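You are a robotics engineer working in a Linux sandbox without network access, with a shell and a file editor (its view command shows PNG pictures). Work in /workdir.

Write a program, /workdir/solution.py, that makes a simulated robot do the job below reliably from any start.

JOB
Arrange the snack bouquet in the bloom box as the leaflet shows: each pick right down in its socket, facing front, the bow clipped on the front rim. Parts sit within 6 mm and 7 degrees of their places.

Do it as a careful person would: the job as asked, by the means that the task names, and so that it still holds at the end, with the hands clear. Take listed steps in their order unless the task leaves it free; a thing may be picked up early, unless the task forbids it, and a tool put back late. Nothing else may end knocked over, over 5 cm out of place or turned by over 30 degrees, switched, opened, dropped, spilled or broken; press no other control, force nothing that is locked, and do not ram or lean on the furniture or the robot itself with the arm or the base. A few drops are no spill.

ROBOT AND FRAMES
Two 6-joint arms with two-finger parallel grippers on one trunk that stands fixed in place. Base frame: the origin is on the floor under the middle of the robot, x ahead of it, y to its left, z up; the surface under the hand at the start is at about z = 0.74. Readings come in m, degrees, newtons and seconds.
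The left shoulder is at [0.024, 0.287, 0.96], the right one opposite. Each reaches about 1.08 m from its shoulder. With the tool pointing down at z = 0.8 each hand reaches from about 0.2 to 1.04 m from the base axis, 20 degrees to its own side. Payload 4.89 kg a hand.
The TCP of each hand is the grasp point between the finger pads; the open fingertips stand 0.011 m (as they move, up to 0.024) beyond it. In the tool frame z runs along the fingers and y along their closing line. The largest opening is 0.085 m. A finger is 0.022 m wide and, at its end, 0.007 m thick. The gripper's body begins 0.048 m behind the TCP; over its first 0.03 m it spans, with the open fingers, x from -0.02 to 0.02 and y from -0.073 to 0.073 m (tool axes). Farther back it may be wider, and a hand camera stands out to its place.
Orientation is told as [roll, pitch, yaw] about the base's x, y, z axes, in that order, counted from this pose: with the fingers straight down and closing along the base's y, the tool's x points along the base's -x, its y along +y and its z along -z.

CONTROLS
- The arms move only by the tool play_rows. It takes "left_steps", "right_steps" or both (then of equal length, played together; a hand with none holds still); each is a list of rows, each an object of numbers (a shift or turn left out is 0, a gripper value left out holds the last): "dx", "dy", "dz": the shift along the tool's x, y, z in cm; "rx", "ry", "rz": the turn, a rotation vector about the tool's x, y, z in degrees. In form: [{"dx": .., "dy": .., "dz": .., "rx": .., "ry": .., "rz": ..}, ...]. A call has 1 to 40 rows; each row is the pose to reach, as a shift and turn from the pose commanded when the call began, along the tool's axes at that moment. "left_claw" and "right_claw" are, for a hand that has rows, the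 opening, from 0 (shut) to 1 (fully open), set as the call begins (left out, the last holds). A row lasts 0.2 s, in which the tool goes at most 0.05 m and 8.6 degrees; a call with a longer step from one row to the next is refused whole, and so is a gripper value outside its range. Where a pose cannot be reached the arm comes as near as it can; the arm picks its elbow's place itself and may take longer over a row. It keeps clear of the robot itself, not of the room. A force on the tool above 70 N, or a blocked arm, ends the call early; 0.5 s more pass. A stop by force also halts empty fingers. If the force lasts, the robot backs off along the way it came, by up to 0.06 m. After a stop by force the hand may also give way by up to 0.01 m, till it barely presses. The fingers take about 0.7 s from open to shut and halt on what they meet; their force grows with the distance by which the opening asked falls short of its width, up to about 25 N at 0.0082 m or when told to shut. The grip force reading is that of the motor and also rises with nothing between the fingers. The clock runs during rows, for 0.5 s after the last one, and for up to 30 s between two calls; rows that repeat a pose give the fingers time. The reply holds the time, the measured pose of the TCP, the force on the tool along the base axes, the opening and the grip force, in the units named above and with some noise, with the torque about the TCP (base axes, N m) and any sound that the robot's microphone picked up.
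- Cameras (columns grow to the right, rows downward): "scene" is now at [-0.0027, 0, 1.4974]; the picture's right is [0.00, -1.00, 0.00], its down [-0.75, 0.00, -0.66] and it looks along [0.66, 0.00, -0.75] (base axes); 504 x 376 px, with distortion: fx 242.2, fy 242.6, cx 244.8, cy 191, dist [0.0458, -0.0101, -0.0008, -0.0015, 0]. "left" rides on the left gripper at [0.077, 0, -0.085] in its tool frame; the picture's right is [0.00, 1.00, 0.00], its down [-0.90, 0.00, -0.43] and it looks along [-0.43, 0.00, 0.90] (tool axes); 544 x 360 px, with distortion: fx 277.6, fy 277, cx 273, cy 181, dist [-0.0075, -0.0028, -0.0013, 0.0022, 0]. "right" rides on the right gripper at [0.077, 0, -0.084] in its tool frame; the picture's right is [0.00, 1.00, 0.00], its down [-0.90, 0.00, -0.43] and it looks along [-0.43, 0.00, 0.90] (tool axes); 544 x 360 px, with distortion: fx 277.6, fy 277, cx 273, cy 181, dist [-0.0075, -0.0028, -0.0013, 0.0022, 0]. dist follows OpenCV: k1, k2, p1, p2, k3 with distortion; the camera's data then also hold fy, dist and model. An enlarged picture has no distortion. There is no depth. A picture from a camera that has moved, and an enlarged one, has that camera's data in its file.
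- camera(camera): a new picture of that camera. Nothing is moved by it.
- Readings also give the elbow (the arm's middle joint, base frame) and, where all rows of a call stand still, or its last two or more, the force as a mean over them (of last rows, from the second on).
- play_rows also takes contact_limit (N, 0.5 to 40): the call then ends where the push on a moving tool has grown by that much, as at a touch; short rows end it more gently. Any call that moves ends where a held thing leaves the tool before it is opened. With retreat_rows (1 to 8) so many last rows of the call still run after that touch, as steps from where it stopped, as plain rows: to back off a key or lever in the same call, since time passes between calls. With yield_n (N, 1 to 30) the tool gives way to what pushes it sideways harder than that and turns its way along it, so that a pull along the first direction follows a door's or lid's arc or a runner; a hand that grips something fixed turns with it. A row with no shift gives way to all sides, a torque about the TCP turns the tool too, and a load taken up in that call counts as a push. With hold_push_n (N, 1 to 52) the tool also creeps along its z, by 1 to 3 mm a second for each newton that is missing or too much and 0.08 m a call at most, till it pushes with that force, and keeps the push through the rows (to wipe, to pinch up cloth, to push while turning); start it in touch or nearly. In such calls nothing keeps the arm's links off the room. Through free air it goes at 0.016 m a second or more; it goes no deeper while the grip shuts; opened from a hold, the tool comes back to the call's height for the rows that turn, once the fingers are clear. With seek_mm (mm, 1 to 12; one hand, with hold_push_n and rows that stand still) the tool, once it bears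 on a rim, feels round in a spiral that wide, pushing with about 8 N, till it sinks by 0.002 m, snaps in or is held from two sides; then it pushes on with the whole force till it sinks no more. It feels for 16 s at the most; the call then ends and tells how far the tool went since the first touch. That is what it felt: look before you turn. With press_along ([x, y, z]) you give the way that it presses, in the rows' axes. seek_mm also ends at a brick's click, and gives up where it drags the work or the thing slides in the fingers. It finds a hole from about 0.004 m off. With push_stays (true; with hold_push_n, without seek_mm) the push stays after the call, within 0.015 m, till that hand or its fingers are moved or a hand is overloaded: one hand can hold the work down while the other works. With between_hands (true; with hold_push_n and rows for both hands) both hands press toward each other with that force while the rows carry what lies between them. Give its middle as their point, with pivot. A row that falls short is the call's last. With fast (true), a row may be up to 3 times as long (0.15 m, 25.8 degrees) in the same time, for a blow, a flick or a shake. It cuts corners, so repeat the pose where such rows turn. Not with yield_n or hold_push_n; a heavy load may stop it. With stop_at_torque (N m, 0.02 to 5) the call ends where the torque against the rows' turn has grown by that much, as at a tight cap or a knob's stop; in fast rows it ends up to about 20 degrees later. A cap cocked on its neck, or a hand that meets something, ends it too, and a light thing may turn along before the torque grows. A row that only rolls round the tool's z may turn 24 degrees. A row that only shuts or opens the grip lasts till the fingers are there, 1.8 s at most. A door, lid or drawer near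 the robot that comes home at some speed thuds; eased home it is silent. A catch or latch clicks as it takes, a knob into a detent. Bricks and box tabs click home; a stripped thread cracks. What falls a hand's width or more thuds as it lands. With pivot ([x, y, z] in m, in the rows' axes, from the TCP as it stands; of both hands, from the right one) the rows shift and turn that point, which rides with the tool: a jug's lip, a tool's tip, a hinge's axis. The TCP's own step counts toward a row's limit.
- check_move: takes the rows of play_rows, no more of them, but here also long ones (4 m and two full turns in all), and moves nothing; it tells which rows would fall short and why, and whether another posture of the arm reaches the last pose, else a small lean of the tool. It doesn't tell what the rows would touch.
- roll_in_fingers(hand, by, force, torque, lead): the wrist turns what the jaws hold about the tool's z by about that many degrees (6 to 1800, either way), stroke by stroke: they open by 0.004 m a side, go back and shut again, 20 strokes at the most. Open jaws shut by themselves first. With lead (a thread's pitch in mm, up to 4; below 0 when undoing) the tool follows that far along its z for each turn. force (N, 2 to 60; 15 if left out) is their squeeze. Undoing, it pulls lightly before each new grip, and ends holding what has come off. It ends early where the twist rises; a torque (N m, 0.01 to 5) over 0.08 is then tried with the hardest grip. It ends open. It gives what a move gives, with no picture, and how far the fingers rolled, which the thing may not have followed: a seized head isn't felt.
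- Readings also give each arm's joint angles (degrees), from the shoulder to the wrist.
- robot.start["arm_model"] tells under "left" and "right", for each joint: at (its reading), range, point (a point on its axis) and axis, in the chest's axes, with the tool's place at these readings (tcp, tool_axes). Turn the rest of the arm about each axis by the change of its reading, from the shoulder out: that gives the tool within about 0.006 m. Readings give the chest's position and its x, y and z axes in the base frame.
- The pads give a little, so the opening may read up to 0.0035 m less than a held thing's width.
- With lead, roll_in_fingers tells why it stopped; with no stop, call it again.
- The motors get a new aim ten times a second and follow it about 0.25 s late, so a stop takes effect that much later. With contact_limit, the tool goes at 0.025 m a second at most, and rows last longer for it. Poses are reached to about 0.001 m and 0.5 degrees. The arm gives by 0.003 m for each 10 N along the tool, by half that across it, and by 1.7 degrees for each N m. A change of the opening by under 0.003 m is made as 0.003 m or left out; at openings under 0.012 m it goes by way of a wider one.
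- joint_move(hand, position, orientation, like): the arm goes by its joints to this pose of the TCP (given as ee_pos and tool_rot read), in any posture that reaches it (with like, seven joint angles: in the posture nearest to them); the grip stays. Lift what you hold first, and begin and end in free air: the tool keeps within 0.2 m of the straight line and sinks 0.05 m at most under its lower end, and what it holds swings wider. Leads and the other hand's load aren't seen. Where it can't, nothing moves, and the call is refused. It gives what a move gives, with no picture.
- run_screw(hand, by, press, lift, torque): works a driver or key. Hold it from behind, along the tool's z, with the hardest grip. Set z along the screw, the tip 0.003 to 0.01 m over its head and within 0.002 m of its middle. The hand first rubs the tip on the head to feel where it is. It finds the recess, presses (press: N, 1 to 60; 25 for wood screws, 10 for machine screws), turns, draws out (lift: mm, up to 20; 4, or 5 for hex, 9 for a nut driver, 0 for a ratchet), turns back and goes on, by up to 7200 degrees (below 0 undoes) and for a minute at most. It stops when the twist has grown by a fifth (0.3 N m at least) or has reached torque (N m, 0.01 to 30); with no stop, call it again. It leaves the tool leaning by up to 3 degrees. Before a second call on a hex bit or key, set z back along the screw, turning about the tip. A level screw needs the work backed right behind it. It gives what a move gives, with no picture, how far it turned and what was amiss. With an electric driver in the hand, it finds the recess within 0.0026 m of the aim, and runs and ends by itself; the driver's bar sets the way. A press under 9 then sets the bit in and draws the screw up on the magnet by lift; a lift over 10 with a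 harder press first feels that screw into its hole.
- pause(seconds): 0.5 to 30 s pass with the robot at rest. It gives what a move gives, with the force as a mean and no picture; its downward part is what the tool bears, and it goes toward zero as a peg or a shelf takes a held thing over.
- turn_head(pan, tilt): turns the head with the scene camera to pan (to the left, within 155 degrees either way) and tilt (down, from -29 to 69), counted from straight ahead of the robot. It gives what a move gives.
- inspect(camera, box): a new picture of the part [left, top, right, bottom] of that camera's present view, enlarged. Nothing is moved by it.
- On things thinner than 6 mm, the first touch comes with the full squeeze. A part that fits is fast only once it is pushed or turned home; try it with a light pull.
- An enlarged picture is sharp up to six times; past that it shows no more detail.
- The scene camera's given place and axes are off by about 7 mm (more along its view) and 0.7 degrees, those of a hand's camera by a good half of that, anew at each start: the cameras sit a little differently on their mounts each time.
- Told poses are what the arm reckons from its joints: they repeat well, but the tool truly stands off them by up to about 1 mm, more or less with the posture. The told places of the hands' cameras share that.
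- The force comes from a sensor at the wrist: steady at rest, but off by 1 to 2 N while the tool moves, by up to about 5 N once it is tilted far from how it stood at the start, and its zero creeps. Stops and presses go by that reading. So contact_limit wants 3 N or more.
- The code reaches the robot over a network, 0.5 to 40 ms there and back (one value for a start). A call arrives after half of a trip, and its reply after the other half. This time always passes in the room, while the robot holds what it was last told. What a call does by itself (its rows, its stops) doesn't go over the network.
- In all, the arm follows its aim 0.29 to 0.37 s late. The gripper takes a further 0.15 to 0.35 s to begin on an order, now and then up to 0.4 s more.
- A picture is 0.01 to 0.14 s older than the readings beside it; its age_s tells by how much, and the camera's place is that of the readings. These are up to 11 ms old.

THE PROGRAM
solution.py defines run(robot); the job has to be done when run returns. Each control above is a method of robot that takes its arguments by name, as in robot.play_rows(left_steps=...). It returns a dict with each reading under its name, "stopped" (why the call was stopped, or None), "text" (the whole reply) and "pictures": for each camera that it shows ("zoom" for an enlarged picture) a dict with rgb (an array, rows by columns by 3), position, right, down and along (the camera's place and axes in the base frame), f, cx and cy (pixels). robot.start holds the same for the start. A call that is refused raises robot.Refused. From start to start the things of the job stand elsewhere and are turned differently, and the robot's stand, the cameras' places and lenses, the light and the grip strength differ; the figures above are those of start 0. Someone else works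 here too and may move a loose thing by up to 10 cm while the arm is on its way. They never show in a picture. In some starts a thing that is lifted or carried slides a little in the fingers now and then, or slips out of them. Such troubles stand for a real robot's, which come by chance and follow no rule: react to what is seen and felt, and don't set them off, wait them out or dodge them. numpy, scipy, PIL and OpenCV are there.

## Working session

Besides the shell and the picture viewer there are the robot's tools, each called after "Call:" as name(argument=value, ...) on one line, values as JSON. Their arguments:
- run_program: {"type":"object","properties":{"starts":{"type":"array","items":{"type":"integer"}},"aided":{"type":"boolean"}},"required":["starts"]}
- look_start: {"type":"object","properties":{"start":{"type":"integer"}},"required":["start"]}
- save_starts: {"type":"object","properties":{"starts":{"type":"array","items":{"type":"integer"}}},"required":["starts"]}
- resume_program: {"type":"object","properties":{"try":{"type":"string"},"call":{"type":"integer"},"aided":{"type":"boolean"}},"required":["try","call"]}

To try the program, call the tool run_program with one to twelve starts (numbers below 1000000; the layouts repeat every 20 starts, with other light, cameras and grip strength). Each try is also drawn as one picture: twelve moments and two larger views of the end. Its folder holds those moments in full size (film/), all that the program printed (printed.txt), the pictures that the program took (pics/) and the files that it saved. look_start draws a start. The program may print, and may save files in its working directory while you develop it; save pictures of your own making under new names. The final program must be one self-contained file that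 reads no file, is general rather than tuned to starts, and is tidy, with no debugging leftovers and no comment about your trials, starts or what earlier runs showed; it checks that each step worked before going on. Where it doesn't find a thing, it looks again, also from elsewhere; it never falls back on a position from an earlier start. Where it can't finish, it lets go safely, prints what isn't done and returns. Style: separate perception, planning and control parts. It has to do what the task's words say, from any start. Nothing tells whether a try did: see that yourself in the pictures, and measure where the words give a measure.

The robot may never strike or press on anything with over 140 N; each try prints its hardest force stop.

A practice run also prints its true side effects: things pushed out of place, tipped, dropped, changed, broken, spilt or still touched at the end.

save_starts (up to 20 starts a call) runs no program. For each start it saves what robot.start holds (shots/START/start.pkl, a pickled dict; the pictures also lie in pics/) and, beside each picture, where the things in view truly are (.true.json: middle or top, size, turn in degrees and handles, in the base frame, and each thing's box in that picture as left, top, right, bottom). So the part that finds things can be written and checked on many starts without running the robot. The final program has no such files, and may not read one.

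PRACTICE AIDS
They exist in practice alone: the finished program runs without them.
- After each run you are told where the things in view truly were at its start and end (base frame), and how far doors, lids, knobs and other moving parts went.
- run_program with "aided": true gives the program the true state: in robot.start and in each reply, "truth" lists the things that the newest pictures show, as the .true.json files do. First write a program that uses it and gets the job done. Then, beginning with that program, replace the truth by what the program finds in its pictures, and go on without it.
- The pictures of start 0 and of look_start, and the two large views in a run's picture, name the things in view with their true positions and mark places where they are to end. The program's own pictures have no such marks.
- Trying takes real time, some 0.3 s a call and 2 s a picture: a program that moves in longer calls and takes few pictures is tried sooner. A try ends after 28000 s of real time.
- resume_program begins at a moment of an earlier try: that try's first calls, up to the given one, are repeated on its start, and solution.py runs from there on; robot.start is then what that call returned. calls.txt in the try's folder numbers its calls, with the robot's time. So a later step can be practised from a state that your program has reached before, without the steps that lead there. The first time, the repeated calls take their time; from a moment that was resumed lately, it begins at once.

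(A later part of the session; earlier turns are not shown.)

```bash
cd /workdir && cat src/30_perception.py
```

```text
# ======================================================================================
# Perception
# ======================================================================================

# Each colour is one or more ranges: middle hue, its spread, least and most saturation, least and most brightness.
COLOURS = {
    "socket": [(203, 36, 0.16, 9, 0, 9)], "holder": [(228, 50, 0.16, 9, 0, 9)], "stem": [(248, 22, 0.3, 9, 0, 9)],
    "yellow": [(272, 12, 0.6, 9, 0, 9)], "pollen": [(280, 18, 0.3, 9, 0.2, 9)], "stick": [(287, 10, 0.25, 1.1, 0.15, 9)],
    "wood": [(306, 15, 0.22, 1.0, 0.1, 9)], "box": [(12, 34, 0.11, 0.6, 0.1, 9)], "petal": [(27, 24, 0.35, 9, 0.1, 9)],
    "note": [(35, 45, 0.07, 0.6, 0.2, 9)], "clip": [(56, 20, 0.4, 9, 0, 9)], "blue": [(147, 30, 0.25, 9, 0.1, 9)],
    "wrapper": [(60, 45, 0.055, 9, 0.15, 9), (200, 40, 0.07, 0.4, 0.4, 9)], "plain": [(0, 999, 0, 0.16, 0.35, 9)],
    "ink": [(0, 999, 0, 0.3, 0, 0.55), (115, 50, 0.15, 9, 0, 9)],
}
LEVEL = np.array([1, 1, 0, 0, 0, 1.0])
RANDOM = np.random.default_rng(0)


def spread_of(distance, angle):
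    return np.concatenate([np.broadcast_to(distance, 3), np.radians(np.broadcast_to(angle, 3))])


def ramp(value, zero, one):
    return np.clip((value - zero) / (one - zero + 1e-9), 0, 1)


def sample(image, pixels):
    """The image at pixels (rows x columns x 2), and 0 outside it."""
    return np.concatenate([cv2.remap(image, part.astype(np.float32), None, cv2.INTER_LINEAR)
                           for part in np.array_split(pixels, 1 + len(pixels) // 30000)])


def white_of(rgb):
    """The colour that the brighter grey parts of a picture have, or None."""
    pixels = cv2.blur(rgb, (3, 3))[::3, ::3].reshape(-1, 3) + 8.0
    grey = pixels[(np.abs(np.log(pixels / pixels[:, 1:2])).max(1) < 0.22) & (pixels[:, 1] > 70) & (pixels.max(1) < 258)]
    if len(grey) < 0.1 * len(pixels):
        return None
    return np.median(grey[grey[:, 1] >= np.percentile(grey[:, 1], 40)], 0)


class Camera:
    """What is learnt about a camera: how it sits on its mount, and its colour cast."""

    def __init__(self):
        self.mount, self.casts = np.eye(4), []

    def balanced(self, rgb):
        white = white_of(rgb)
        if white is not None:
            self.casts.append(white / white[1])
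        cast = np.median(self.casts, 0) if self.casts else np.ones(3)
        return ((rgb + 8.0) / cast / (190 if white is None else white[1])).astype(np.float32)


class View:
    """An undistorted picture, with the camera's pose and the solids that may stand in its way."""

    def __init__(self, picture, camera, known, slack=0.4 * MM):
        axes = Rotation.from_matrix(np.column_stack([picture[k] for k in ("right", "down", "along")])).as_matrix()
        self.told, self.camera, self.known, self.slack = pose(picture["position"], axes), camera, known, slack
        self.f, self.centre = picture["f"], np.array([picture["cx"], picture["cy"]])
        self.image = cv2.GaussianBlur(camera.balanced(picture["rgb"]), (0, 0), 0.8)
        red, blue = (np.log(self.image[..., k] / self.image[..., 1]) for k in (0, 2))
        self.hue, self.saturation = np.degrees(np.arctan2(blue, red)), np.hypot(red, blue)
        self.maps = {}
        self.free = self.outside(known)

    @property
    def pose(self):
        return self.told @ self.camera.mount

    def pixels(self, local):
        """Where points of the camera's frame show."""
        return np.clip(self.f * local[..., :2] / np.maximum(local[..., 2:], 1e-4) + self.centre, -9e3, 9e3)

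    def project(self, points):
        return self.pixels(apply(inv(self.pose), points))

    def outside(self, solids):
        """A map that is 1 where none of the solids shows."""
        free = np.ones(self.hue.shape, np.float32)
        for corners in apply(inv(self.pose) @ solids.poses, CORNERS * solids.halves[:, None]):
            if corners[:, 2].min() > 0.004:
                cv2.fillConvexPoly(free, cv2.convexHull(np.round(self.pixels(corners)).astype(np.int32)), 0)
        return free

    def masked(self, solids):
        """This view, with the parts left out where the solids show."""
        view = copy.copy(self)
        view.free, view.maps = self.free * self.outside(solids), {}
        return view

    def colour(self, name):
        """A map from 0 to 1 of a colour, or of the nearness of an edge."""
        if name == "edge" and name not in self.maps:
            smooth = cv2.GaussianBlur(np.log(self.image), (0, 0), 0.8)
            steep = np.hypot(*np.gradient(smooth, axis=(0, 1))).max(2)
            self.maps[name] = cv2.dilate(ramp(steep, 0.012, 0.024), np.ones((3, 3)))
        if name not in self.maps:
            brightness = self.image.max(2)
            self.maps[name] = np.max([
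                ramp(np.abs((self.hue - hue + 180) % 360 - 180), spread, 0.55 * spread)
                * ramp(self.saturation, 0.8 * least - 1e-3, 1.2 * least) * ramp(self.saturation, 1.15 * most, 0.85 * most)
                * ramp(brightness, 0.8 * dark, 1.2 * dark) * ramp(brightness, 1.2 * bright, 0.8 * bright)
                for hue, spread, least, most, dark, bright in COLOURS[name]], 0)
        return self.maps[name].astype(np.float32, copy=False)

    def evidence(self, name, blur):
        """Two channels, blurred by so many pixels: the colour where the view is free, and where it is free."""
        key = name, int(np.ceil(blur))
        if key not in self.maps:
            self.maps[key] = cv2.GaussianBlur(np.dstack([self.colour(name) * self.free, self.free]), (0, 0), key[1])
        return self.maps[key]


def sides(colours, T):
    """The colours of a pattern's entry, each with how far a camera that has the model at T can see it."""
    if isinstance(colours, str):
        return [(colours, np.ones(T.shape[:-2]))]
    front = (T[..., :3, 1] * unit(T[..., :3, 3])).sum(-1)
    return [(name, ramp(sign * front, 0.1, 0.3)) for name, sign in zip(colours, (1, -1))]


def likeness(views, pattern, poses, blur):
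    """From 0 to 1, how well the pictures show the pattern at each of the poses."""
    if len(poses) > 20000:
        return np.concatenate([likeness(views, pattern, part, blur) for part in np.array_split(poses, 1 + len(poses) // 20000)])
    cameras = [(inv(view.pose) @ poses).astype(np.float32) for view in views]
    score = np.ones(len(poses))
    for colours, wanted, points in pattern:
        total = 0
        for view, T in zip(views, cameras):
            pixels, width = view.pixels(apply(T, points)), blur * view.f / max(np.median(T[:, 2, 3]), 0.1)
            for name, weight in sides(colours, T):
                total = total + weight * sample(view.evidence(name, width), pixels).sum(1).T
        found, seen = total
        doubt = 0.1 * len(points) * len(views)
        score *= 0.03 + 0.97 * ((found if wanted else seen - found) + (0.1 if wanted else 0.7) * doubt) / (seen + doubt)
        if wanted:
            lowest = poses[:, 2, 3] + (poses[:, 2, :3] @ points.T).min(1)
            score *= 0.1 + 0.9 * ramp(lowest + blur, TABLE - 0.008, TABLE - 0.002)
    return score


def likeliest(views, pattern, poses, blur, count):
    return poses[np.argsort(-likeness(views, pattern, poses, blur))[:count]]


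def search(views, pattern, guesses, spread, keep=24):
    """The best pose and its likeness: the best guesses are shaken, by less and less."""
    blur = spread[0] / 2
    best, middle = likeliest(views, pattern, guesses, blur, keep), pose(pattern[0][2].mean(0))
    for scale in (1, 0.8, 0.6, 0.4, 0.25, 0.15):
        steps = RANDOM.normal(size=(len(best), 2400 // len(best), 6)) * spread * scale
        steps[:, 0] = 0
        tries = best[:, None] @ middle @ twist(steps) @ inv(middle)
        scores = likeness(views, pattern, tries.reshape(-1, 4, 4), blur * scale).reshape(tries.shape[:2])
        order = np.argsort(-scores.max(1))[:max(3, 2 * len(best) // 3)]
        best = tries[order, scores.argmax(1)[order]]
    return best[0], scores.max()


def edge_points(solids, step):
    """Points on the coloured cuboids' edges: place, direction, the normals of both faces, and the cuboid."""
    rows = []
    for index in np.flatnonzero(solids.colours != ""):
        T, half = solids.poses[index], solids.halves[index]
        for a, sign_b, sign_c in itertools.product(range(3), (-1, 1), (-1, 1)):
            b, c, n = (a + 1) % 3, (a + 2) % 3, int(np.clip(2 * half[a] / step, 1, 30))
            along, one, other = T[:3, a], sign_b * T[:3, b], sign_c * T[:3, c]
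            rows += [(T[:3, 3] + half[b] * one + half[c] * other + t * half[a] * along, along, one, other, index)
                     for t in (2 * np.arange(n) + 1) / n - 1]
    return [np.array(column) for column in zip(*rows)]


def outline(solids, edges, others, eye):
    """Those edge points that part their colour from another one, with the directions across the edge."""
    points, along, one, other, index = edges
    rays = points - eye
    turning = ((one * rays).sum(1) < 0) != ((other * rays).sum(1) < 0)
    across = unit(np.cross(along, rays))
    across *= np.sign((across * (one + other)).sum(1, keepdims=True))
    points, across, index = points[turning], across[turning], index[turning]
    inner, outer = solids.hits(eye, points - 0.1 * MM * across), solids.hits(eye, points + 1.2 * MM * across)
    ours = (inner.argmin(0) == index) & ((solids.colours[outer.argmin(0)] != solids.colours[index])
                                         | np.isinf(outer.min(0)))
    points, across, index = points[ours], across[ours], index[ours]
    seen = ~others.hide(eye, points)
    return points[seen], across[seen], solids.colours[index[seen]]


def match_edges(view, local, across, colours, reach):
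    """For outline points in the camera's frame: the edge's normal and its offset in pixels (nan if there is none)."""
    pixels = view.pixels(local)
    normals = unit(view.pixels(local + 1e-4 * across) - pixels)
    span = int(np.ceil(2 * reach)) + 8
    t = np.arange(-span, span + 1) / 2
    lines = pixels[:, None] + normals[:, None] * t[:, None]
    colour = np.zeros(lines.shape[:2])
    for name in set(colours):
        colour[colours == name] = sample(view.colour(name), lines[colours == name])
    profile = sample(view.image, lines)
    slope = np.linalg.norm(profile[:, 2:] - profile[:, :-2], axis=2)
    before, here, after = slope[:, 6:-8], slope[:, 7:-7], slope[:, 8:-6]
    n = here.shape[1]
    contrast = np.max([colour[:, k:k + n] for k in (3, 5)], 0) - np.mean([colour[:, k:k + n] for k in (14, 16)], 0)
    peak = (here >= before) & (here > after) & (contrast > 0.3) & (here > 0.008)
    score = peak * contrast * np.sqrt(here) * np.exp(-0.7 * (t[8:-8] / reach) ** 2)
    at = np.arange(len(local)), score.argmax(1)
    offset = t[8:-8][at[1]] + 0.25 * (before - after)[at] / np.minimum((before + after - 2 * here)[at], -1e-9)
    return normals, np.where(score[at] > 0, offset, np.nan)


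@dataclass
class Fit:
    pose: np.ndarray
    mount: np.ndarray    # correction of the camera's mount
    share: float         # of the visible outline that the pictures bear out
    visible: int         # points of that outline


def fit(views, solids, guess, spread, reach, mount_spread=np.zeros(6), step=3 * MM):
    """Lay the solids' outline on the pictures' edges, looking for them within reach of the guess."""
    edges = edge_points(solids, step)
    sigma = np.concatenate([spread, mount_spread, np.repeat([view.slack for view in views], 3)])
    state = np.zeros(len(sigma))
    for width in np.geomspace(reach, 0.6 * MM, 7):
        T, normal, gradient = guess @ twist(sigma[:6] * state[:6]), np.eye(len(sigma)), -state
        visible = count = 0
        for k, view in enumerate(views):
            own = slice(12 + 3 * k, 15 + 3 * k)
            camera = inv(T) @ view.pose @ twist(sigma[6:12] * state[6:12]) @ pose(sigma[own] * state[own])
            points, across, colours = outline(solids, edges, view.known.at(inv(T)), camera[:3, 3])
            local = apply(inv(camera), points)
            pixels = view.pixels(local)
            inside = ((pixels > 6) & (pixels < np.array(view.hue.shape[::-1]) - 7)).all(1)
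            if not inside.any():
                continue
            points, local, colours = points[inside], local[inside], colours[inside]
            window = np.clip(width * view.f / np.median(local[:, 2]), 1.5, 40)
            normals, offset = match_edges(view, local, across[inside] @ camera[:3, :3], colours, 1.5 * window)
            pull = np.column_stack([normals, -(normals * local[:, :2]).sum(1) / local[:, 2]]) * view.f / local[:, 2:]
            turned = pull @ camera[:3, :3].T
            J = np.zeros((len(points), len(sigma)))
            J[:, :12], J[:, own] = np.hstack([turned, np.cross(points, turned), -pull, -np.cross(local, pull)]), -pull
            J *= sigma
            weight = np.nan_to_num(1 / (1 + (offset / window) ** 2) ** 2) / max(1.0, window / 3) ** 2
            normal += J.T @ (weight[:, None] * J)
            gradient = gradient + J.T @ (weight * np.nan_to_num(offset))
            visible, count = visible + len(points), count + int((np.abs(offset) < window).sum())
        state = state + np.linalg.solve(normal, gradient)
    return Fit(guess @ twist(sigma[:6] * state[:6]), twist(sigma[6:12] * state[6:12]), count / max(visible, 1), visible)


def on_table(xs, ys, heights=(0,)):
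    return np.array(list(itertools.product(xs, ys, TABLE + np.asarray(heights))))


def around(place, radius, step, heights=(0,)):
    offsets = np.arange(-radius, radius + step / 2, step)
    return on_table(place[0] + offsets, place[1] + offsets, heights)


def placed(points, turns=np.eye(4)[None]):
    """Each of the poses in turns, shifted to each of the points."""
    T = np.repeat(turns[None], len(points), 0)
    T[..., :3, 3] += points[:, None]
    return T.reshape(-1, 4, 4)


def likely_points(views, pattern, points, blur, count):
    """The points at which a pattern that does not depend on the turn suits best."""
    return likeliest(views, pattern, placed(points), blur, count)[:, :3, 3]


def find_stand(views, model, load, places, headings=range(0, 360, 6)):
    """The pose and likeness of the box or a rack, with the given load, near one of the places."""
    plain_to_see = {BOW: "clip", WAFER: "yellow"}
    pattern = model.pattern + [(plain_to_see[part.model], True, apply(part.local, part.model.head)) for part in load
                               if part.model in plain_to_see][:2]
    name, _, points = model.pattern[0]
    patch = apply(turn("z", np.arange(0, 360, 30)), spots((45, 70), 0, points[:, 2].mean() / MM)).reshape(-1, 3)
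    guesses = placed(likely_points(views, [(name, True, patch)], places, 0.015, 1500), turn("z", headings))
    return search(views, pattern, guesses, spread_of(0.007, 4) * LEVEL, keep=40)


def find_bow(views, place, radius):
    """The pose and likeness of the bow near the place, whichever way up it lies."""
    blob = [("clip", True, spots((-4, 4), (-4, 4), (-3, 3))), ("clip", False, ring(36, 36, 0))]
    points = likely_points(views, blob, around(place, radius, 0.004, np.arange(0.01, 0.13, 0.006)), 0.005, 40)
    turns = (turn("z", np.arange(0, 360, 15))[:, None] @ turn("y", np.arange(-60, 91, 30))).reshape(-1, 1, 4, 4)
    found = [search(views, BOW.pattern, placed(points, (turns @ turn("x", tilts) @ shift(0, 0.007, 0.015)).reshape(-1, 4, 4)),
                    spread_of(0.002, 8), keep=48) for tilts in np.arange(-170, 180, 20).reshape(2, -1)]
    return max(found, key=lambda each: each[1])


def find_loose(views, kind, place, radius):
    """The pose and likeness of a pick that lies, leans or stands near the place: first its stick, then its head."""
    thin = [(kind.colour, True, spots(0, 0, 0)), (kind.colour, False, ring(10, 10, 0)[::2])]
    points = likely_points(views, thin, around(place, radius, 0.003, np.arange(0.002, 0.15, 0.005)), 0.002, 1200)
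    turns = turn("z", np.arange(0, 360, 8))[:, None] @ turn("x", np.arange(0, 136, 15)) @ shift(z=-0.6 * kind.bare)
    sticks = placed(points, turns.reshape(-1, 4, 4))
    sticks = sticks[apply(sticks, [(0, 0, 0), (0, 0, kind.hold[2])])[..., 2].min(1) > TABLE - 0.008]
    sticks = likeliest(views, [(kind.colour, True, kind.foot[2:-1])], sticks, 0.002, 30000)
    sticks = likeliest(views, kind.pattern[:3], sticks, 0.002, 3000)
    guesses = (sticks[:, None] @ turn("z", np.arange(0, 360, 45))).reshape(-1, 4, 4)
    return search(views, kind.pattern, guesses, spread_of(0.003, (4, 3, 10)), keep=48)


def find_standing(views, kind, sockets, screen):
    """The pose of a pick that stands in one of the sockets, right down or not; None if it doesn't show."""
    poses = (sockets[:, None] @ placed(spots(0, 0, np.arange(0, 17, 2)))).reshape(-1, 4, 4)
    best = likeliest(views, kind.signs + kind.pattern[4:], poses, 0.002, 1)[0]
    return best if presence(views, Thing(kind, best), screen) > 0.7 else None


def find_held(views, part, tool, gap):
    """The pose of a part in the fingers, where it may have slid between the pads; None if it doesn't show."""
    pads, guesses = tool @ shift(z=fingertip(gap) - 0.012), part.pose[None]
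    if part.pinched:  # the pads set its stick square, one way round or another
        closing = tool[:3, 1] @ part.pose[:3, :3]
        guesses = part.pose @ turn("z", np.degrees(np.arctan2(closing[1], closing[0])) + np.arange(0, 360, 90))
    slides = RANDOM.normal(size=(6000, 6)) * spread_of((0.009, 0.002, 0.009), (3, 12, 3)) * RANDOM.random((6000, 1))
    guesses = ((pads @ twist(slides) @ inv(pads))[:, None] @ guesses).reshape(-1, 4, 4)
    pattern = part.model.pattern if part.pinched or part.model is BOW else part.model.pattern[:3]
    searched, score = search(views, pattern, guesses, spread_of(0.002, (2, 2, 0)))

    def best_fit(starts, reach):
        fits = [fit(views, squeezed(part.model, gap), start, spread_of(0.003, (4, 4, 1)), reach, step=MM) for start in starts]
        return max(fits, key=lambda found: found.visible * found.share ** 2 * likeness(views, pattern, found.pose[None], MM)[0])

    if part.pinched:
        found = best_fit([searched], 0.003)
        return part.pose if score < 0.002 else found.pose if found.share > 0.55 else searched
    found = best_fit([searched, part.pose, shift(z=-0.005) @ part.pose], 0.003)
    found = best_fit(found.pose @ placed(spots(0, 0, (0, -4, 4, -8, 8))), 0.0015)
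    return found.pose if found.share > 0.4 else None


def squeezed(kind, gap):
    """A part's solids in the grip: a daisy is pressed flat."""
    solids = kind.solids.at(np.eye(4)).grown(0)
    if kind in (PINK_DAISY, WHITE_DAISY) and abs(gap - kind.thickness) < 0.003:
        solids.poses[:, 1, 3] *= 0.5
        solids.halves[:, 1] *= 0.5
    return solids


def signs_of(part):
    return apply(part.pose, np.vstack([points for _, _, points in part.model.signs]))


def presence(views, part, screen):
    """How much of what should show of a part does show, from 0 to 1. What can't be seen counts in its favour."""
    leans = turn("y", np.arange(-4, 5))[:, None] @ turn("x", np.arange(-3, 4, 1.5))
    poses = part.pose @ leans.reshape(-1, 4, 4)
    found, seen = np.full(len(poses), 2.0), 2.0
    for view, (colours, _, points) in itertools.product(views, part.model.signs):
        pixels = view.project(apply(part.pose, points))
        clear = ((pixels > 0) & (pixels < view.hue.shape[::-1])).all(1)
        clear &= ~(view.known + screen).hide(view.pose[:3, 3], apply(part.pose, points))
        for name, weight in sides(colours, inv(view.pose) @ part.pose):
            if name != "plain":
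                found += weight * sample(view.colour(name), view.project(apply(poses, points))) @ clear
                seen += weight * clear.sum()
    return found.max() / seen


def surface_points(views):
    """Points of whatever has a texture, in the first view's frame, from pictures taken a little apart."""
    def detail(view):
        grey = np.log(view.image.mean(2))
        return grey - cv2.GaussianBlur(grey, (0, 0), 3)

    def lens(view):
        return np.array([[view.f, 0, view.centre[0]], [0, view.f, view.centre[1]], [0, 0, 1]])

    first, details = views[0], [detail(view) for view in views]
    nearness = np.linspace(1 / 1.1, 1 / 0.22, 110)
    costs = np.zeros((len(nearness),) + first.hue.shape, np.float32)
    for view, image in zip(views[1:], details[1:]):
        T = inv(view.pose) @ first.pose
        for cost, w in zip(costs, nearness):
            H = lens(view) @ (T[:3, :3] + np.outer(T[:3, 3], (0, 0, w))) @ inv(lens(first))
            seen = cv2.warpPerspective(image, H, image.shape[::-1], flags=cv2.INTER_LINEAR | cv2.WARP_INVERSE_MAP)
            cost += cv2.blur((seen - details[0]) ** 2, (9, 9)) / (len(views) - 1)
    best, least, energy = costs.argmin(0), costs.min(0), cv2.blur(details[0] ** 2, (9, 9))
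    costs[np.abs(np.arange(len(nearness))[:, None, None] - best) < 6] = np.inf
    sure = ((least < 0.3 * energy) & (costs.min(0) > 2.5 * least) & (best > 0) & (details[0] ** 2 > 0.5 * energy)
            & (energy > 0.02 ** 2) & (cv2.erode(first.free, np.ones((15, 15))) > 0))
    rows, columns = np.nonzero(sure)
    return np.column_stack([columns, rows, np.ones(len(rows))]) @ inv(lens(first)).T / nearness[best[sure], None]


def columns_under(points, cell=0.02):
    """Upright cuboids from the table up to the points, where enough of these lie together."""
    cells, index = np.unique(np.floor(points[:, :2] / cell), axis=0, return_inverse=True)
    columns = []
    for k in range(len(cells)):
        members = points[index.ravel() == k]
        if len(members) >= 10:
            low, high = np.percentile(members[:, :2], (5, 95), axis=0)
            top = np.sort(members[:, 2])[-6]
            columns.append(Solids(shift(*(low + high) / 2, (TABLE + top) / 2), (*(high - low) / 2, (top - TABLE) / 2), [""]))
    return join(columns).grown(0.004)


def bare_places(view, stands):
    """Places on the table near the robot that are bare and far from its edges, the best first."""
    def rings(*radii):
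        return apply(turn("z", np.arange(0, 360, 15)), spots(radii, 0, 0)).reshape(-1, 3)

    points, wide = on_table(np.arange(0.3, 0.7, 0.035), np.arange(-0.28, 0.29, 0.035)), rings(100, 130, 160, 190)
    points = points[stands.distance(points) > 0.06]
    score = (likeness([view], [("plain", True, rings(20, 45, 70)), ("edge", False, rings(20, 45, 70))], placed(points), 0.005)
             * likeness([view.masked(stands.grown(0.01))], [("plain", True, wide), ("edge", False, wide)], placed(points), 0.005))
    return points[np.argsort(0.3 * np.linalg.norm(points[:, :2] - (0.42, 0), axis=1) - score)[:16]]
```

```bash
cd /workdir && cat src/40_planning.py
```

```text
# ======================================================================================
# Planning
# ======================================================================================

UP = np.array([0, 0, 1.0])
TABLETOP = block((0, 1500), 1500, (640, 740))
TRUNK = block((-250, 130), 330, (700, 1100)) + block((-120, 70), 110, (1100, 1600))
LIFT, PRESS = 0.048, 0.022  # how far off a grasp begins, and the press on the bow
DETOUR = 50  # the cost of having to lay a part down on its way and grip it anew
LEVERS = np.radians([0.8, 0.8, 0.7, 0.5, 0.5, 0.15])  # about how far a degree of each joint moves things


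class Trouble(Exception):
    """A step could not be done as planned."""


class NoWay(Trouble):
    """No plan was found, and trying again from the same state will not find one."""


class World:
    """All that is known of the table."""

    def __init__(self, hands):
        self.hands, self.box, self.racks, self.parts = hands, None, [], []
        self.clutter = block((450, 1500), 1500, (740, 1010))
        self.bare = []      # places on the table
        self.missing = []   # (kind, where it was last)

    def other(self, hand):
        return self.hands[hand is self.hands[0]]

    def load(self, carrier):
        return [part for part in self.parts if part.carrier is carrier]

    def waiting(self, kind):
        return [part for part in self.parts if part.model is kind and not part.home]

    def open_sockets(self):
        """The empty sockets of the box and the racks, as (stand, pose on it)."""
        sockets = [(self.box, seat) for seat in SOCKETS]
        sockets += [(rack, seat) for rack, (_, seats) in zip(self.racks, RACKS) for kind, seat in seats if kind is not BOW]
        return [(stand, seat) for stand, seat in sockets if all(apart(seat, part.local)[0] > 0.017 for part in self.load(stand))]

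    def cargo(self, carrier):
        """Solids of a carrier's load, in its own frame."""
        return join(part.model.solids.at(part.local) for part in self.load(carrier))

    def things(self, *without):
        """Solids of the things and arms, but for those named and what these carry."""
        things = [thing for thing in [self.box] + self.racks + self.parts if thing and thing.carrier not in without]
        return join(each.solids() for each in things + self.hands if each not in without)

    def stray(self, hand, q):
        """How far each posture takes a hand's load from the middle of the work toward the table's edges."""
        far = np.zeros(len(q))
        for part in self.load(hand):
            places = [*self.bare, *(stand.pose[:3, 3] for stand in [self.box] + self.racks)]
            hull = cv2.convexHull(np.float32(places)[:, :2].copy())
            heads = apply(hand.arm.tool(q) @ part.local, part.model.head).mean(1)
            far += [max(-cv2.pointPolygonTest(hull, head[:2], True), 0) for head in heads]
        return far

    def mover(self, hand, gap, *without, load=Solids(), other=None):
        """A hand's arm among the things on the table and the solids of the other arm, which is at rest if none are given."""
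        other = self.other(hand).solids(self.other(hand).home) if other is None else other
        fixed = self.things(*self.hands, *without) + other + self.clutter + TABLETOP + TRUNK
        return Mover(hand.arm, gripper(gap) + load, fixed)

    def carrier(self, hand):
        """The mover for a hand with what it holds, once the other arm is at rest."""
        return self.mover(hand, hand.gap, load=self.cargo(hand))

    def as_it_is(self, hand):
        """The mover for a hand with what it holds, with the other arm where it is now."""
        other = self.other(hand)
        return self.mover(hand, hand.gap, load=self.cargo(hand), other=other.solids() + self.cargo(other).at(other.pose))


def travel(a, b):
    """About how far an arm moves between postures."""
    return np.linalg.norm((a - b) * LEVERS, axis=-1)


class Mover:
    """An arm with its tool among solids that stand still."""

    def __init__(self, arm, tool, fixed):
        self.arm, self.fixed = arm, fixed
        self.body = arm.links[1:] + tool
        self.frame = np.minimum(np.arange(1, len(self.body) + 1), 4)

    def room(self, q, limit):
        poses = self.arm.frames(q)[:, self.frame] @ self.body.poses
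        return np.concatenate([gaps(part, self.body.halves, self.fixed, limit)
                               for part in np.array_split(poses, 1 + len(poses) // 40)])

    def strain(self, tools, least, ample=0.02):
        """How awkward each series of tool poses is; inf if out of reach, or with less room than the least."""
        q = self.arm.joints(tools)
        fine = self.arm.allows(q).all(1)
        cost = np.full(len(tools), np.inf)
        if fine.any():
            q, tools = q[fine], tools[fine]
            room = self.room(q.reshape(-1, 6), ample).reshape(q.shape[:2]).min(1)
            awkward = 2 * (1 + tools[..., 2, 2]) + ramp(q[..., 2], 40, 14) ** 2 + ramp(np.abs(q[..., 5]), 150, 170) / 2
            cramped = 3 * (1 - room / ample) ** 2 + 5 * ramp(room, 0.0015, 0.0005) + 15 * ramp(room, 0.0005, -0.004)
            cost[fine] = np.where(room < np.broadcast_to(least, len(fine))[fine], np.inf, cramped + awkward.max(1))
        return cost

    def stopovers(self, start, goal, count):
        """Postures to try between two tool poses: next to either of them, and anywhere between."""
        tools = []
        for T in (start, goal):
            ways = np.vstack([np.zeros(3), T[:3, 0], -T[:3, 0], T[:3, 1], -T[:3, 1], (-1, 0, 0)]) * (1, 1, 0)
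            tools += [pose(way * far + UP * high) @ T for way in ways for far in (0.05, 0.12) for high in (0.02, 0.1, 0.2)]
            tools += [T @ shift(z=-back) for back in (0.04, 0.1)] + [pose(UP * 0.28) @ T]
        q = self.arm.joints(np.array([start, goal]))
        blends = self.arm.tool(q[0] + RANDOM.uniform(-0.1, 1.1, (count, 6)) * (q[1] - q[0]))
        blends[:, :3, 3] += RANDOM.uniform((-0.2, -0.15, -0.03), (0.04, 0.15, 0.28), (count, 3))
        q = self.arm.joints(np.concatenate([tools, blends]))
        return q[self.arm.allows(q)]

    def route(self, start, goal, slope, count, trail, toll):
        """Postures from one tool pose to another. The room asked for grows with the distance from both."""
        ends = np.array([start, goal])
        nodes = self.arm.joints(ends)
        if not np.isfinite(nodes).all():
            return None
        spare = self.room(nodes, 0.03)
        if spare[1] < -0.004:
            return None

        def clear(q):
            far = np.linalg.norm(self.arm.tool(q)[:, None, :3, 3] - ends[:, :3, 3], axis=2)
            return self.room(q, 0.03) > np.minimum(spare + slope * far, 0.012 + 0.12 * slope).min(1) - 0.002

        def passable(a, b):
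            count = int(travel(a, b) / 0.008) + 2
            return all(clear(np.linspace(a, b, n)).all() for n in (8, count))

        if passable(*nodes):
            return nodes
        more = np.unique(np.vstack([self.stopovers(start, goal, count), *trail]), axis=0)
        nodes = np.vstack([nodes, more[clear(more)]])
        cost, proven = travel(nodes[:, None], nodes) ** 1.2 + 0.06 + toll(nodes), set()
        for _ in range(4 * count):
            length, before = dijkstra(cost, indices=1, return_predecessors=True)
            if np.isinf(length[0]):
                break
            path = [0]
            while path[-1] != 1:
                path.append(before[path[-1]])
            for a, b in zip(path, path[1:]):
                if (a, b) not in proven and not passable(nodes[a], nodes[b]):
                    cost[a, b] = cost[b, a] = np.inf
                    break
                proven.add((a, b))
            else:
                return nodes[path]
        return None


def plan_route(world, hand, tool, efforts):
    """Postures that take the hand to a pose with as much room as can be had, or None."""
    mover = world.as_it_is(hand)
    routes = (mover.route(hand.pose, tool, slope, count, hand.trail[-12:], lambda q: 4 * world.stray(hand, q))
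              for slope, count in efforts)
    return next((route for route in routes if route is not None), None)


def way_out(kind, place):
    """The direction in which a part is taken up from a place."""
    return UP if kind is BOW else place[:3, 2]


def backed_off(tools, up, distance):
    """Tool poses drawn back from a part: as nearly along up as the pads can slide."""
    closing = tools[..., :3, 1]
    away = tools.copy()
    away[..., :3, 3] += distance * unit(up - (closing @ up)[..., None] * closing)
    return away


def sights(target, headings, tilts, distances):
    """Tool poses whose camera has the target in the part of its picture that the fingers leave free."""
    aim = np.radians(17)
    aims = CAMERA[:3, 3] + np.outer(distances, (-np.sin(aim), 0, np.cos(aim)))
    turns = turn("z", headings)[:, None] @ turn("y", np.degrees(aim) - np.array(tilts)) @ DOWN
    return (pose(target) @ turns[:, :, None] @ placed(-aims)).reshape(-1, 4, 4)


def outlooks(mover, points, screen, tilts, distances):
    """Tool poses from which the camera sees the points past the screen, the camera's places, and what each costs."""
    tools = sights(points.mean(0), np.arange(0, 360, 15), tilts, distances)
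    cost = mover.strain(tools[:, None], 0.02, 0.04) / 2
    eyes = (tools @ CAMERA)[:, :3, 3]
    for k in np.flatnonzero(np.isfinite(cost)):
        hidden = screen.hide(eyes[k], points).mean()
        cost[k] += 6 * hidden if hidden < 0.8 else np.inf
    fine = np.isfinite(cost)
    return tools[fine], eyes[fine], cost[fine]


def viewpoints(mover, points, screen, count, tilts, distances):
    """Tool poses for seeing the points from different sides, as near the first tilt as can be."""
    tools, eyes, cost = outlooks(mover, points, screen, tilts, distances)
    cost += np.abs(np.degrees(np.arccos(unit(eyes - points.mean(0))[:, 2])) - tilts[0]) / 25
    bearings, chosen = unit((eyes - points.mean(0))[:, :2]), []
    while len(chosen) < count and np.isfinite(cost).any():
        k = cost.argmin()
        chosen.append(tools[k])
        alike = bearings @ bearings[k]
        cost += np.where(alike > 0.9, np.inf, 1.5 * alike)
    return sorted(chosen, key=lambda T: mover.arm.joints(T)[5])


def above(world, hand, tool, stand):
    """The tool pose raised until the hand and its load are over a stand and its load, and the camera sees the stand."""
    body, load = gripper(hand.gap) + world.cargo(hand), world.cargo(stand).at(stand.pose)
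    rise = max((stand.solids() + load).corners()[:, 2].max() + 0.02 - body.at(tool).corners()[:, 2].min(), 0)
    steps = spots(np.arange(-120, 121, 40), np.arange(-120, 121, 40), np.linspace(0, rise / MM, 6))
    tools, points = placed(steps, tool[None]), apply(stand.pose, stand.model.pattern[0][2])
    cost = (world.carrier(hand).strain(tools[:, None], 0.005) + 20 * (rise - steps[:, 2]) + 8 * np.linalg.norm(steps[:, :2], axis=1)
            + 20 * world.stray(hand, np.nan_to_num(hand.arm.joints(tools))))
    best = np.inf, tool
    for k in np.argsort(cost):
        if cost[k] < best[0]:
            camera = tools[k] @ CAMERA
            local = apply(inv(camera), points)
            seen = (np.abs(local[:, :2]) < local[:, 2:] * (0.9, 0.6)).all(1) & ~(body.at(tools[k]) + load).hide(camera[:3, 3], points)
            best = min(best, (cost[k] + 8 * ramp(seen.mean(), 0.4, 0), tools[k]), key=lambda option: option[0])
    return best[1]


def top_grips(kind):
    """Tool poses in a part's frame that take it from above, and how little each is liked."""
    if kind is BOW:  # across its loops, with the fingers in front of the box's wall
        options = [(turn("y", roll) @ turn("x", lean) @ shift(y=-0.011) @ turn("z", 90), ((lean - 25) / 30) ** 2 + abs(roll) / 9)
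                   for lean in range(0, 57, 7) for roll in range(-18, 19, 6)]
    else:
        options = [(turn("y", lean) @ shift(z=-0.0125), (lean / 36) ** 2) for lean in range(-42, 43, 7)]
    grips = [pose(kind.hold) @ T @ turn("z", side) @ DOWN @ shift(z=-fingertip(kind.thickness))
             for T, _ in options for side in (0, 180)]
    return np.array(grips), np.repeat([cost for _, cost in options], 2)


def strain_at(world, hand, part, place, grips):
    """The strain of taking the part up from a place, or of setting it there, with each grip."""
    mover = world.mover(hand, part.model.opening, part, load=jaws(part.model.opening))
    tools = np.stack([backed_off(place @ grips, way_out(part.model, place), d) for d in np.linspace(0, LIFT, 5)], 1)
    return mover.strain(tools, -0.003, 0.012)


def box_grips(world, hand, part, seat):
    """The grips from above, and the cost of setting the part in its seat with each."""
    grips, dislike = top_grips(part.model)
    return grips, dislike + strain_at(world, hand, part, world.box.pose @ seat, grips)


def plan_fetch(world, part, seat):
    """The cost, the hand and the grip from above that take a part from where it is to its seat in the box."""
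    grips, _ = top_grips(part.model)
    setting = np.array([box_grips(world, hand, part, seat)[1] for hand in world.hands])
    costs = (np.minimum(setting, setting.min() + DETOUR) + part.misses * RANDOM.random(len(grips))
             + [strain_at(world, hand, part, part.pose, grips) + 2 * np.linalg.norm((hand.arm.base - part.pose)[:2, 3])
                for hand in world.hands])
    side, k = np.unravel_index(costs.argmin(), costs.shape)
    return costs.min(), world.hands[side], grips[k]


def gauge_views(world, hand, kind, tool, place):
    """The cost of two poses from which the other hand's camera sees a part that the hand holds at a place, and the poses.

    They look across its foot, about at right angles to each other: aslant at a pick, along the slot of the bow.
    """
    helper, holder, points = world.other(hand), hand.solids(tool), apply(place, kind.foot)
    mover = world.mover(helper, helper.gap, other=holder + kind.solids.at(place))
    stands = world.things(*world.hands)
    tools, eyes, cost = outlooks(mover, points, holder + stands + kind.solids.only("").at(place), (45, 60), (0.23, 0.27))
    if not len(tools):
        return np.inf, []
    rays, q = unit(apply(inv(place), eyes) - kind.foot.mean(0)), helper.arm.joints(tools)
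    bearings = unit(rays[:, :2])
    cost += [stands.hide(eye, 2.5 * points - 1.5 * eye).mean() for eye in eyes]
    cost += 6 * ramp(np.abs(rays[:, 2]), 0.6, 0.95) + 0.2 * travel(q, helper.arm.joints(helper.home))
    first, both = (30 * bearings[:, 1] ** 2, cost) if kind is BOW else (0, cost + 4 * ramp(np.abs(rays[:, 1]), 0.5, 0.15))
    pairs = (first + both)[:, None] + both + 8 * (bearings @ bearings.T) ** 4 + 0.5 * travel(q[:, None], q)
    return pairs.min(), tools[list(np.unravel_index(pairs.argmin(), pairs.shape))]


def plan_station(world, hand, part, goal):
    """A tool pose over bare table, on the way to the goal, where the other hand can look at the held part."""
    points = np.concatenate([world.bare + UP * height for height in (0.06, 0.1, 0.17)])
    places = placed(points, turn("z", np.arange(0, 360, 30)))
    tools = places @ inv(part.local)
    detour = sum(travel(hand.arm.joints(tools), hand.arm.joints(T)) for T in (hand.pose, goal))
    rank = np.repeat(np.tile(np.arange(len(world.bare)), 3), 12)
    cost = (world.carrier(hand).strain(tools[:, None], 0.025, 0.05) + np.nan_to_num(detour)
            + 0.05 * rank + 8 * places[:, 2, 3])
    totals = {k: cost[k] + gauge_views(world, hand, part.model, tools[k], places[k])[0]
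              for k in np.argsort(cost)[:120:4] if np.isfinite(cost[k])}
    if not np.isfinite(min(totals.values(), default=np.inf)):
        raise NoWay(f"no room to look at the {part.model.name} in the hand")
    return tools[min(totals, key=totals.get)]


def plan_laying(world, hand, part):
    """The tool pose that puts a held part on bare table, as low as the hand can get it."""
    body = (gripper(hand.gap + 0.016) + world.cargo(hand)).corners()
    turns = turn("z", np.arange(0, 360, 30))[:, None] @ turn("x", np.arange(-90, 91, 15)) @ pose(-part.model.hold)
    tools = placed(world.bare[:6], turns.reshape(-1, 4, 4)) @ inv(part.local)
    tools[:, 2, 3] += TABLE - apply(tools, body)[..., 2].min(1)
    heights = apply(tools @ part.local, part.model.head)[..., 2].mean(1) - TABLE
    cost = (world.carrier(hand).strain((pose(UP * LIFT) @ tools)[:, None], 0.025, 0.04) + 40 * heights
            + np.where(hand.arm.allows(hand.arm.joints(tools)), 0, np.inf) + 0.1 * np.repeat(np.arange(6), len(tools) // 6))
    if np.isinf(cost.min()):
        raise NoWay(f"no room to lay the {part.model.name} down")
    return tools[cost.argmin()]


def plan_press(world, bow, seat):
    """The hand, and its pose in the box's frame, whose shut fingertips bear on the top of the bow once that is home."""
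    box, options = world.box, list(itertools.product(range(28, 64, 7), (0, -12, 12), (0, 90, 180, 270)))
    presses = np.array([seat @ shift(0, -0.005, 0.0007) @ turn("y", roll) @ turn("x", lean)
                        @ shift(y=0.011 if spin % 180 else 0.007) @ turn("z", spin) @ DOWN @ shift(z=-fingertip(0))
                        for lean, roll, spin in options])
    series = box.pose @ np.stack([pose(UP * height) @ presses for height in (0, PRESS / 2, PRESS)], 1)
    picks = join(part.solids() for part in world.load(box) if part is not bow)
    costs = np.array([world.mover(hand, 0, box).strain(series, 0.002)
                      + Mover(hand.arm, gripper(0), picks).strain(series, -0.005, 0.008)
                      + world.mover(hand, 0).strain(series[:, -1:] @ shift(z=-LIFT), 0.002)
                      + 0.5 * np.nan_to_num(travel(hand.arm.joints(series[:, 0]), hand.arm.joints(hand.pose)))
                      + [abs(roll) / 12 for _, roll, _ in options] for hand in world.hands])
    if np.isinf(costs.min()):
        raise NoWay("no room to press the bow down")
    side, k = np.unravel_index(costs.argmin(), costs.shape)
    return world.hands[side], presses[k]


def plan_pinch(world, hand, part):
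    """Ways to pinch a loose part from above by its stick, head or clip: (cost, grip, width, opening), the best first."""
    kind, along = part.model, part.pose[:3, 2]
    across = unit(np.cross(UP, along))
    level = pose(part.pose[:3, 3], np.column_stack([along, across, np.cross(along, across)]))
    others = world.things(*world.hands, part) + world.clutter + TRUNK + world.other(hand).solids(world.other(hand).home)
    others, head = others[others.colours != "wood"], part.solids().only("").grown(-0.002)
    ground = (TABLETOP + join(rack.solids().only("wood") for rack in world.racks)).at(shift(z=-0.0045))  # is felt for
    if kind is BOW:
        holds = [(0.018, 0.0, (-0.008, -0.012), (0.004, 0.002), others + head, 0.0)]
    else:
        holds = [(0.008, 0.0, np.arange(0.014, kind.bare - 0.0105, 0.006), np.arange(0.002, 0.0105, 0.002), others + head, 1.0)]
    if kind in (COCONUT, WAFER) and abs(part.pose[2, 0]) < 0.5:
        holds.append((2 * kind.solids.halves[-1, 0], -0.007, kind.bare + np.array([0.02, 0.034]), (0.007, 0.004, 0.002), others, 0.0))
    if kind is not BOW and abs(part.pose[2, 0]) > 0.6:  # on edge, its head can be taken by the faces
        holds.append((kind.thickness, kind.hold[1], np.linspace(kind.bare + 0.015, kind.hold[2], 3),
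                      np.array([0.016, 0.01]) - kind.head[:, 0].max(), others, 2.0))
    ways = []
    for (width, y, heights, depths, fixed, base), spare in itertools.product(holds, (0.014, 0.007)):
        z, depth, lean, tilt, side = np.array(list(itertools.product(
            heights, depths, range(-45, 46, 15), (0, -12, 12, -24, 24), (0, 180)))).T
        tools = (pose(part.pose[:3, 1] * y) @ level @ twist(np.outer(z, np.eye(6)[0]) - np.outer(depth, np.eye(6)[2]))
                 @ turn("x", tilt) @ turn("y", lean) @ turn("z", side) @ DOWN @ shift(z=-fingertip(width)))
        cost = base + np.abs(lean) / 30 + np.abs(tilt) / 8 + 250 * (max(depths) - depth) + 10 * np.abs(z - 0.03) + 0.008 / spare
        cost += part.misses * RANDOM.random(len(cost))
        for gap in (width, width + spare):
            cost[np.isinf(Mover(hand.arm, gripper(gap), ground).strain(tools[:, None], 0.0003 + 0.003 * (tilt != 0)))] = np.inf
        tools, cost = tools[np.isfinite(cost)], cost[np.isfinite(cost)]
        series = tools[:, None] @ placed(np.outer((0, -0.01, -0.025, -LIFT), UP))
        cost += Mover(hand.arm, gripper(width + spare) + jaws(width), fixed).strain(series, 0.0005, 0.008)
        ways += [(c, inv(part.pose) @ tool, width, width + spare) for c, tool in zip(cost, tools) if np.isfinite(c)]
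    return sorted(ways, key=lambda way: way[0])


def plan_taking(world, giver, kind, tool, place, grips, costs):
    """The cost and the grip with which the other hand takes a part that the giver holds at a place."""
    taking = world.mover(world.other(giver), kind.opening, other=giver.solids(tool, 0.03))
    tools = np.stack([backed_off(place @ grips, place[:3, 2], d) for d in (0, LIFT / 2, LIFT)], 1)
    total = costs + taking.strain(tools, 0.004, 0.02)
    return total.min(), grips[total.argmin()]


def plan_meeting(world, giver, kind, pinch, grips, costs):
    """Where the giver offers a pinched part to the other hand: the cost and the pick's pose."""
    taker, best = world.other(giver), (np.inf, None)
    turns = turn("z", np.arange(0, 360, 30))[:, None] @ turn("x", np.array([-60, -45, -30, 30, 45, 60])) @ pose(-kind.hold)
    places = placed(np.concatenate([world.bare[:4] + UP * height for height in (0.17, 0.25)]), turns.reshape(-1, 4, 4))
    giving = world.mover(giver, 0.01, load=kind.solids.at(inv(pinch)))
    offer = giving.strain((places @ pinch)[:, None], 0.025, 0.05) + 5 * (places[:, 2, 3] - TABLE)
    lean = 2 * (1 - places[:, 2, 2]) - 1.5 * places[:, 1, 2] * taker.arm.sign
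    for k in np.argsort(offer + lean)[:16]:
        if np.isfinite(offer[k]):
            cost = offer[k] + plan_taking(world, giver, kind, places[k] @ pinch, places[k], grips, costs)[0]
            if cost < best[0] and kind is not BOW:
                cost += gauge_views(world, giver, kind, places[k] @ pinch, places[k])[0] / 2
            if cost < best[0]:
                best = cost, places[k]
    return best


def plan_rescue(world, part, seat):
    """For a lying part: the hand that pinches it for the other one, its grip, the width gripped and the opening; or None."""
    plans = []
    for giver in world.hands:
        grips, costs = box_grips(world, world.other(giver), part, seat)
        for cost, pinch, *gaps_used in plan_pinch(world, giver, part)[:6]:
            meeting = plan_meeting(world, giver, part.model, pinch, grips, costs)[0]
            plans.append((cost + min(meeting, DETOUR), giver, pinch, *gaps_used))
            if np.isfinite(meeting):
                break
    return min(plans, key=lambda plan: plan[0])[1:] if plans else None


def plan_drag(world, part):
    """The hand, the pose where its shut fingertips touch a lying part, and the shift that draws it into the open; or None."""
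    others, body = world.things(*world.hands, part) + world.clutter, part.solids().at(shift(z=0.005))
    head, foot = apply(part.pose, part.model.head).mean(0), apply(part.pose, part.model.foot)
    top = head + UP * (0.05 - 0.05 * min(part.solids().grown(0.002).hits(head + 0.05 * UP, head[None]).min(), 1))
    leans = np.array([turn("y", a) @ turn("x", b) for a, b in ((0, 0), (25, 0), (-25, 0), (0, 25), (0, -25))])
    tools = (pose(top) @ turn("z", np.arange(0, 360, 30))[:, None] @ leans @ DOWN @ shift(z=-fingertip(0))).reshape(-1, 4, 4)
    steps, plans = [], []
    for step in apply(turn("z", np.arange(0, 360, 15)), spots((20, 45, 80), 0, 0)).reshape(-1, 3):
        room = gaps(placed(np.outer(np.linspace(0, 1, 10), step))[:, None] @ body.poses, body.halves, others, 0.01)
        if room.min() > min(room[0], 0) - 0.002:
            openness = sum(min(others.distance(foot + step + UP * height).min() / height, 1) for height in (0.02, 0.07))
            steps.append((6 * np.linalg.norm(head + step - world.bare[0]) - openness + 0.2 * part.misses * RANDOM.random(), step))
    for (cost, step), hand in itertools.product(sorted(steps, key=lambda each: each[0])[:12], world.hands):
        way = placed(np.vstack([UP * 0.03, UP * 0.004 + np.outer(np.linspace(0, 1, 6), step)]))
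        strain = world.mover(hand, 0, part).strain(way @ tools[:, None], 0.002, 0.01)
        plans.append((4 * cost + strain.min(), hand, tools[strain.argmin()], step))
    plans = [plan for plan in plans if np.isfinite(plan[0])]
    return min(plans, key=lambda plan: plan[0])[1:] if plans else None
```

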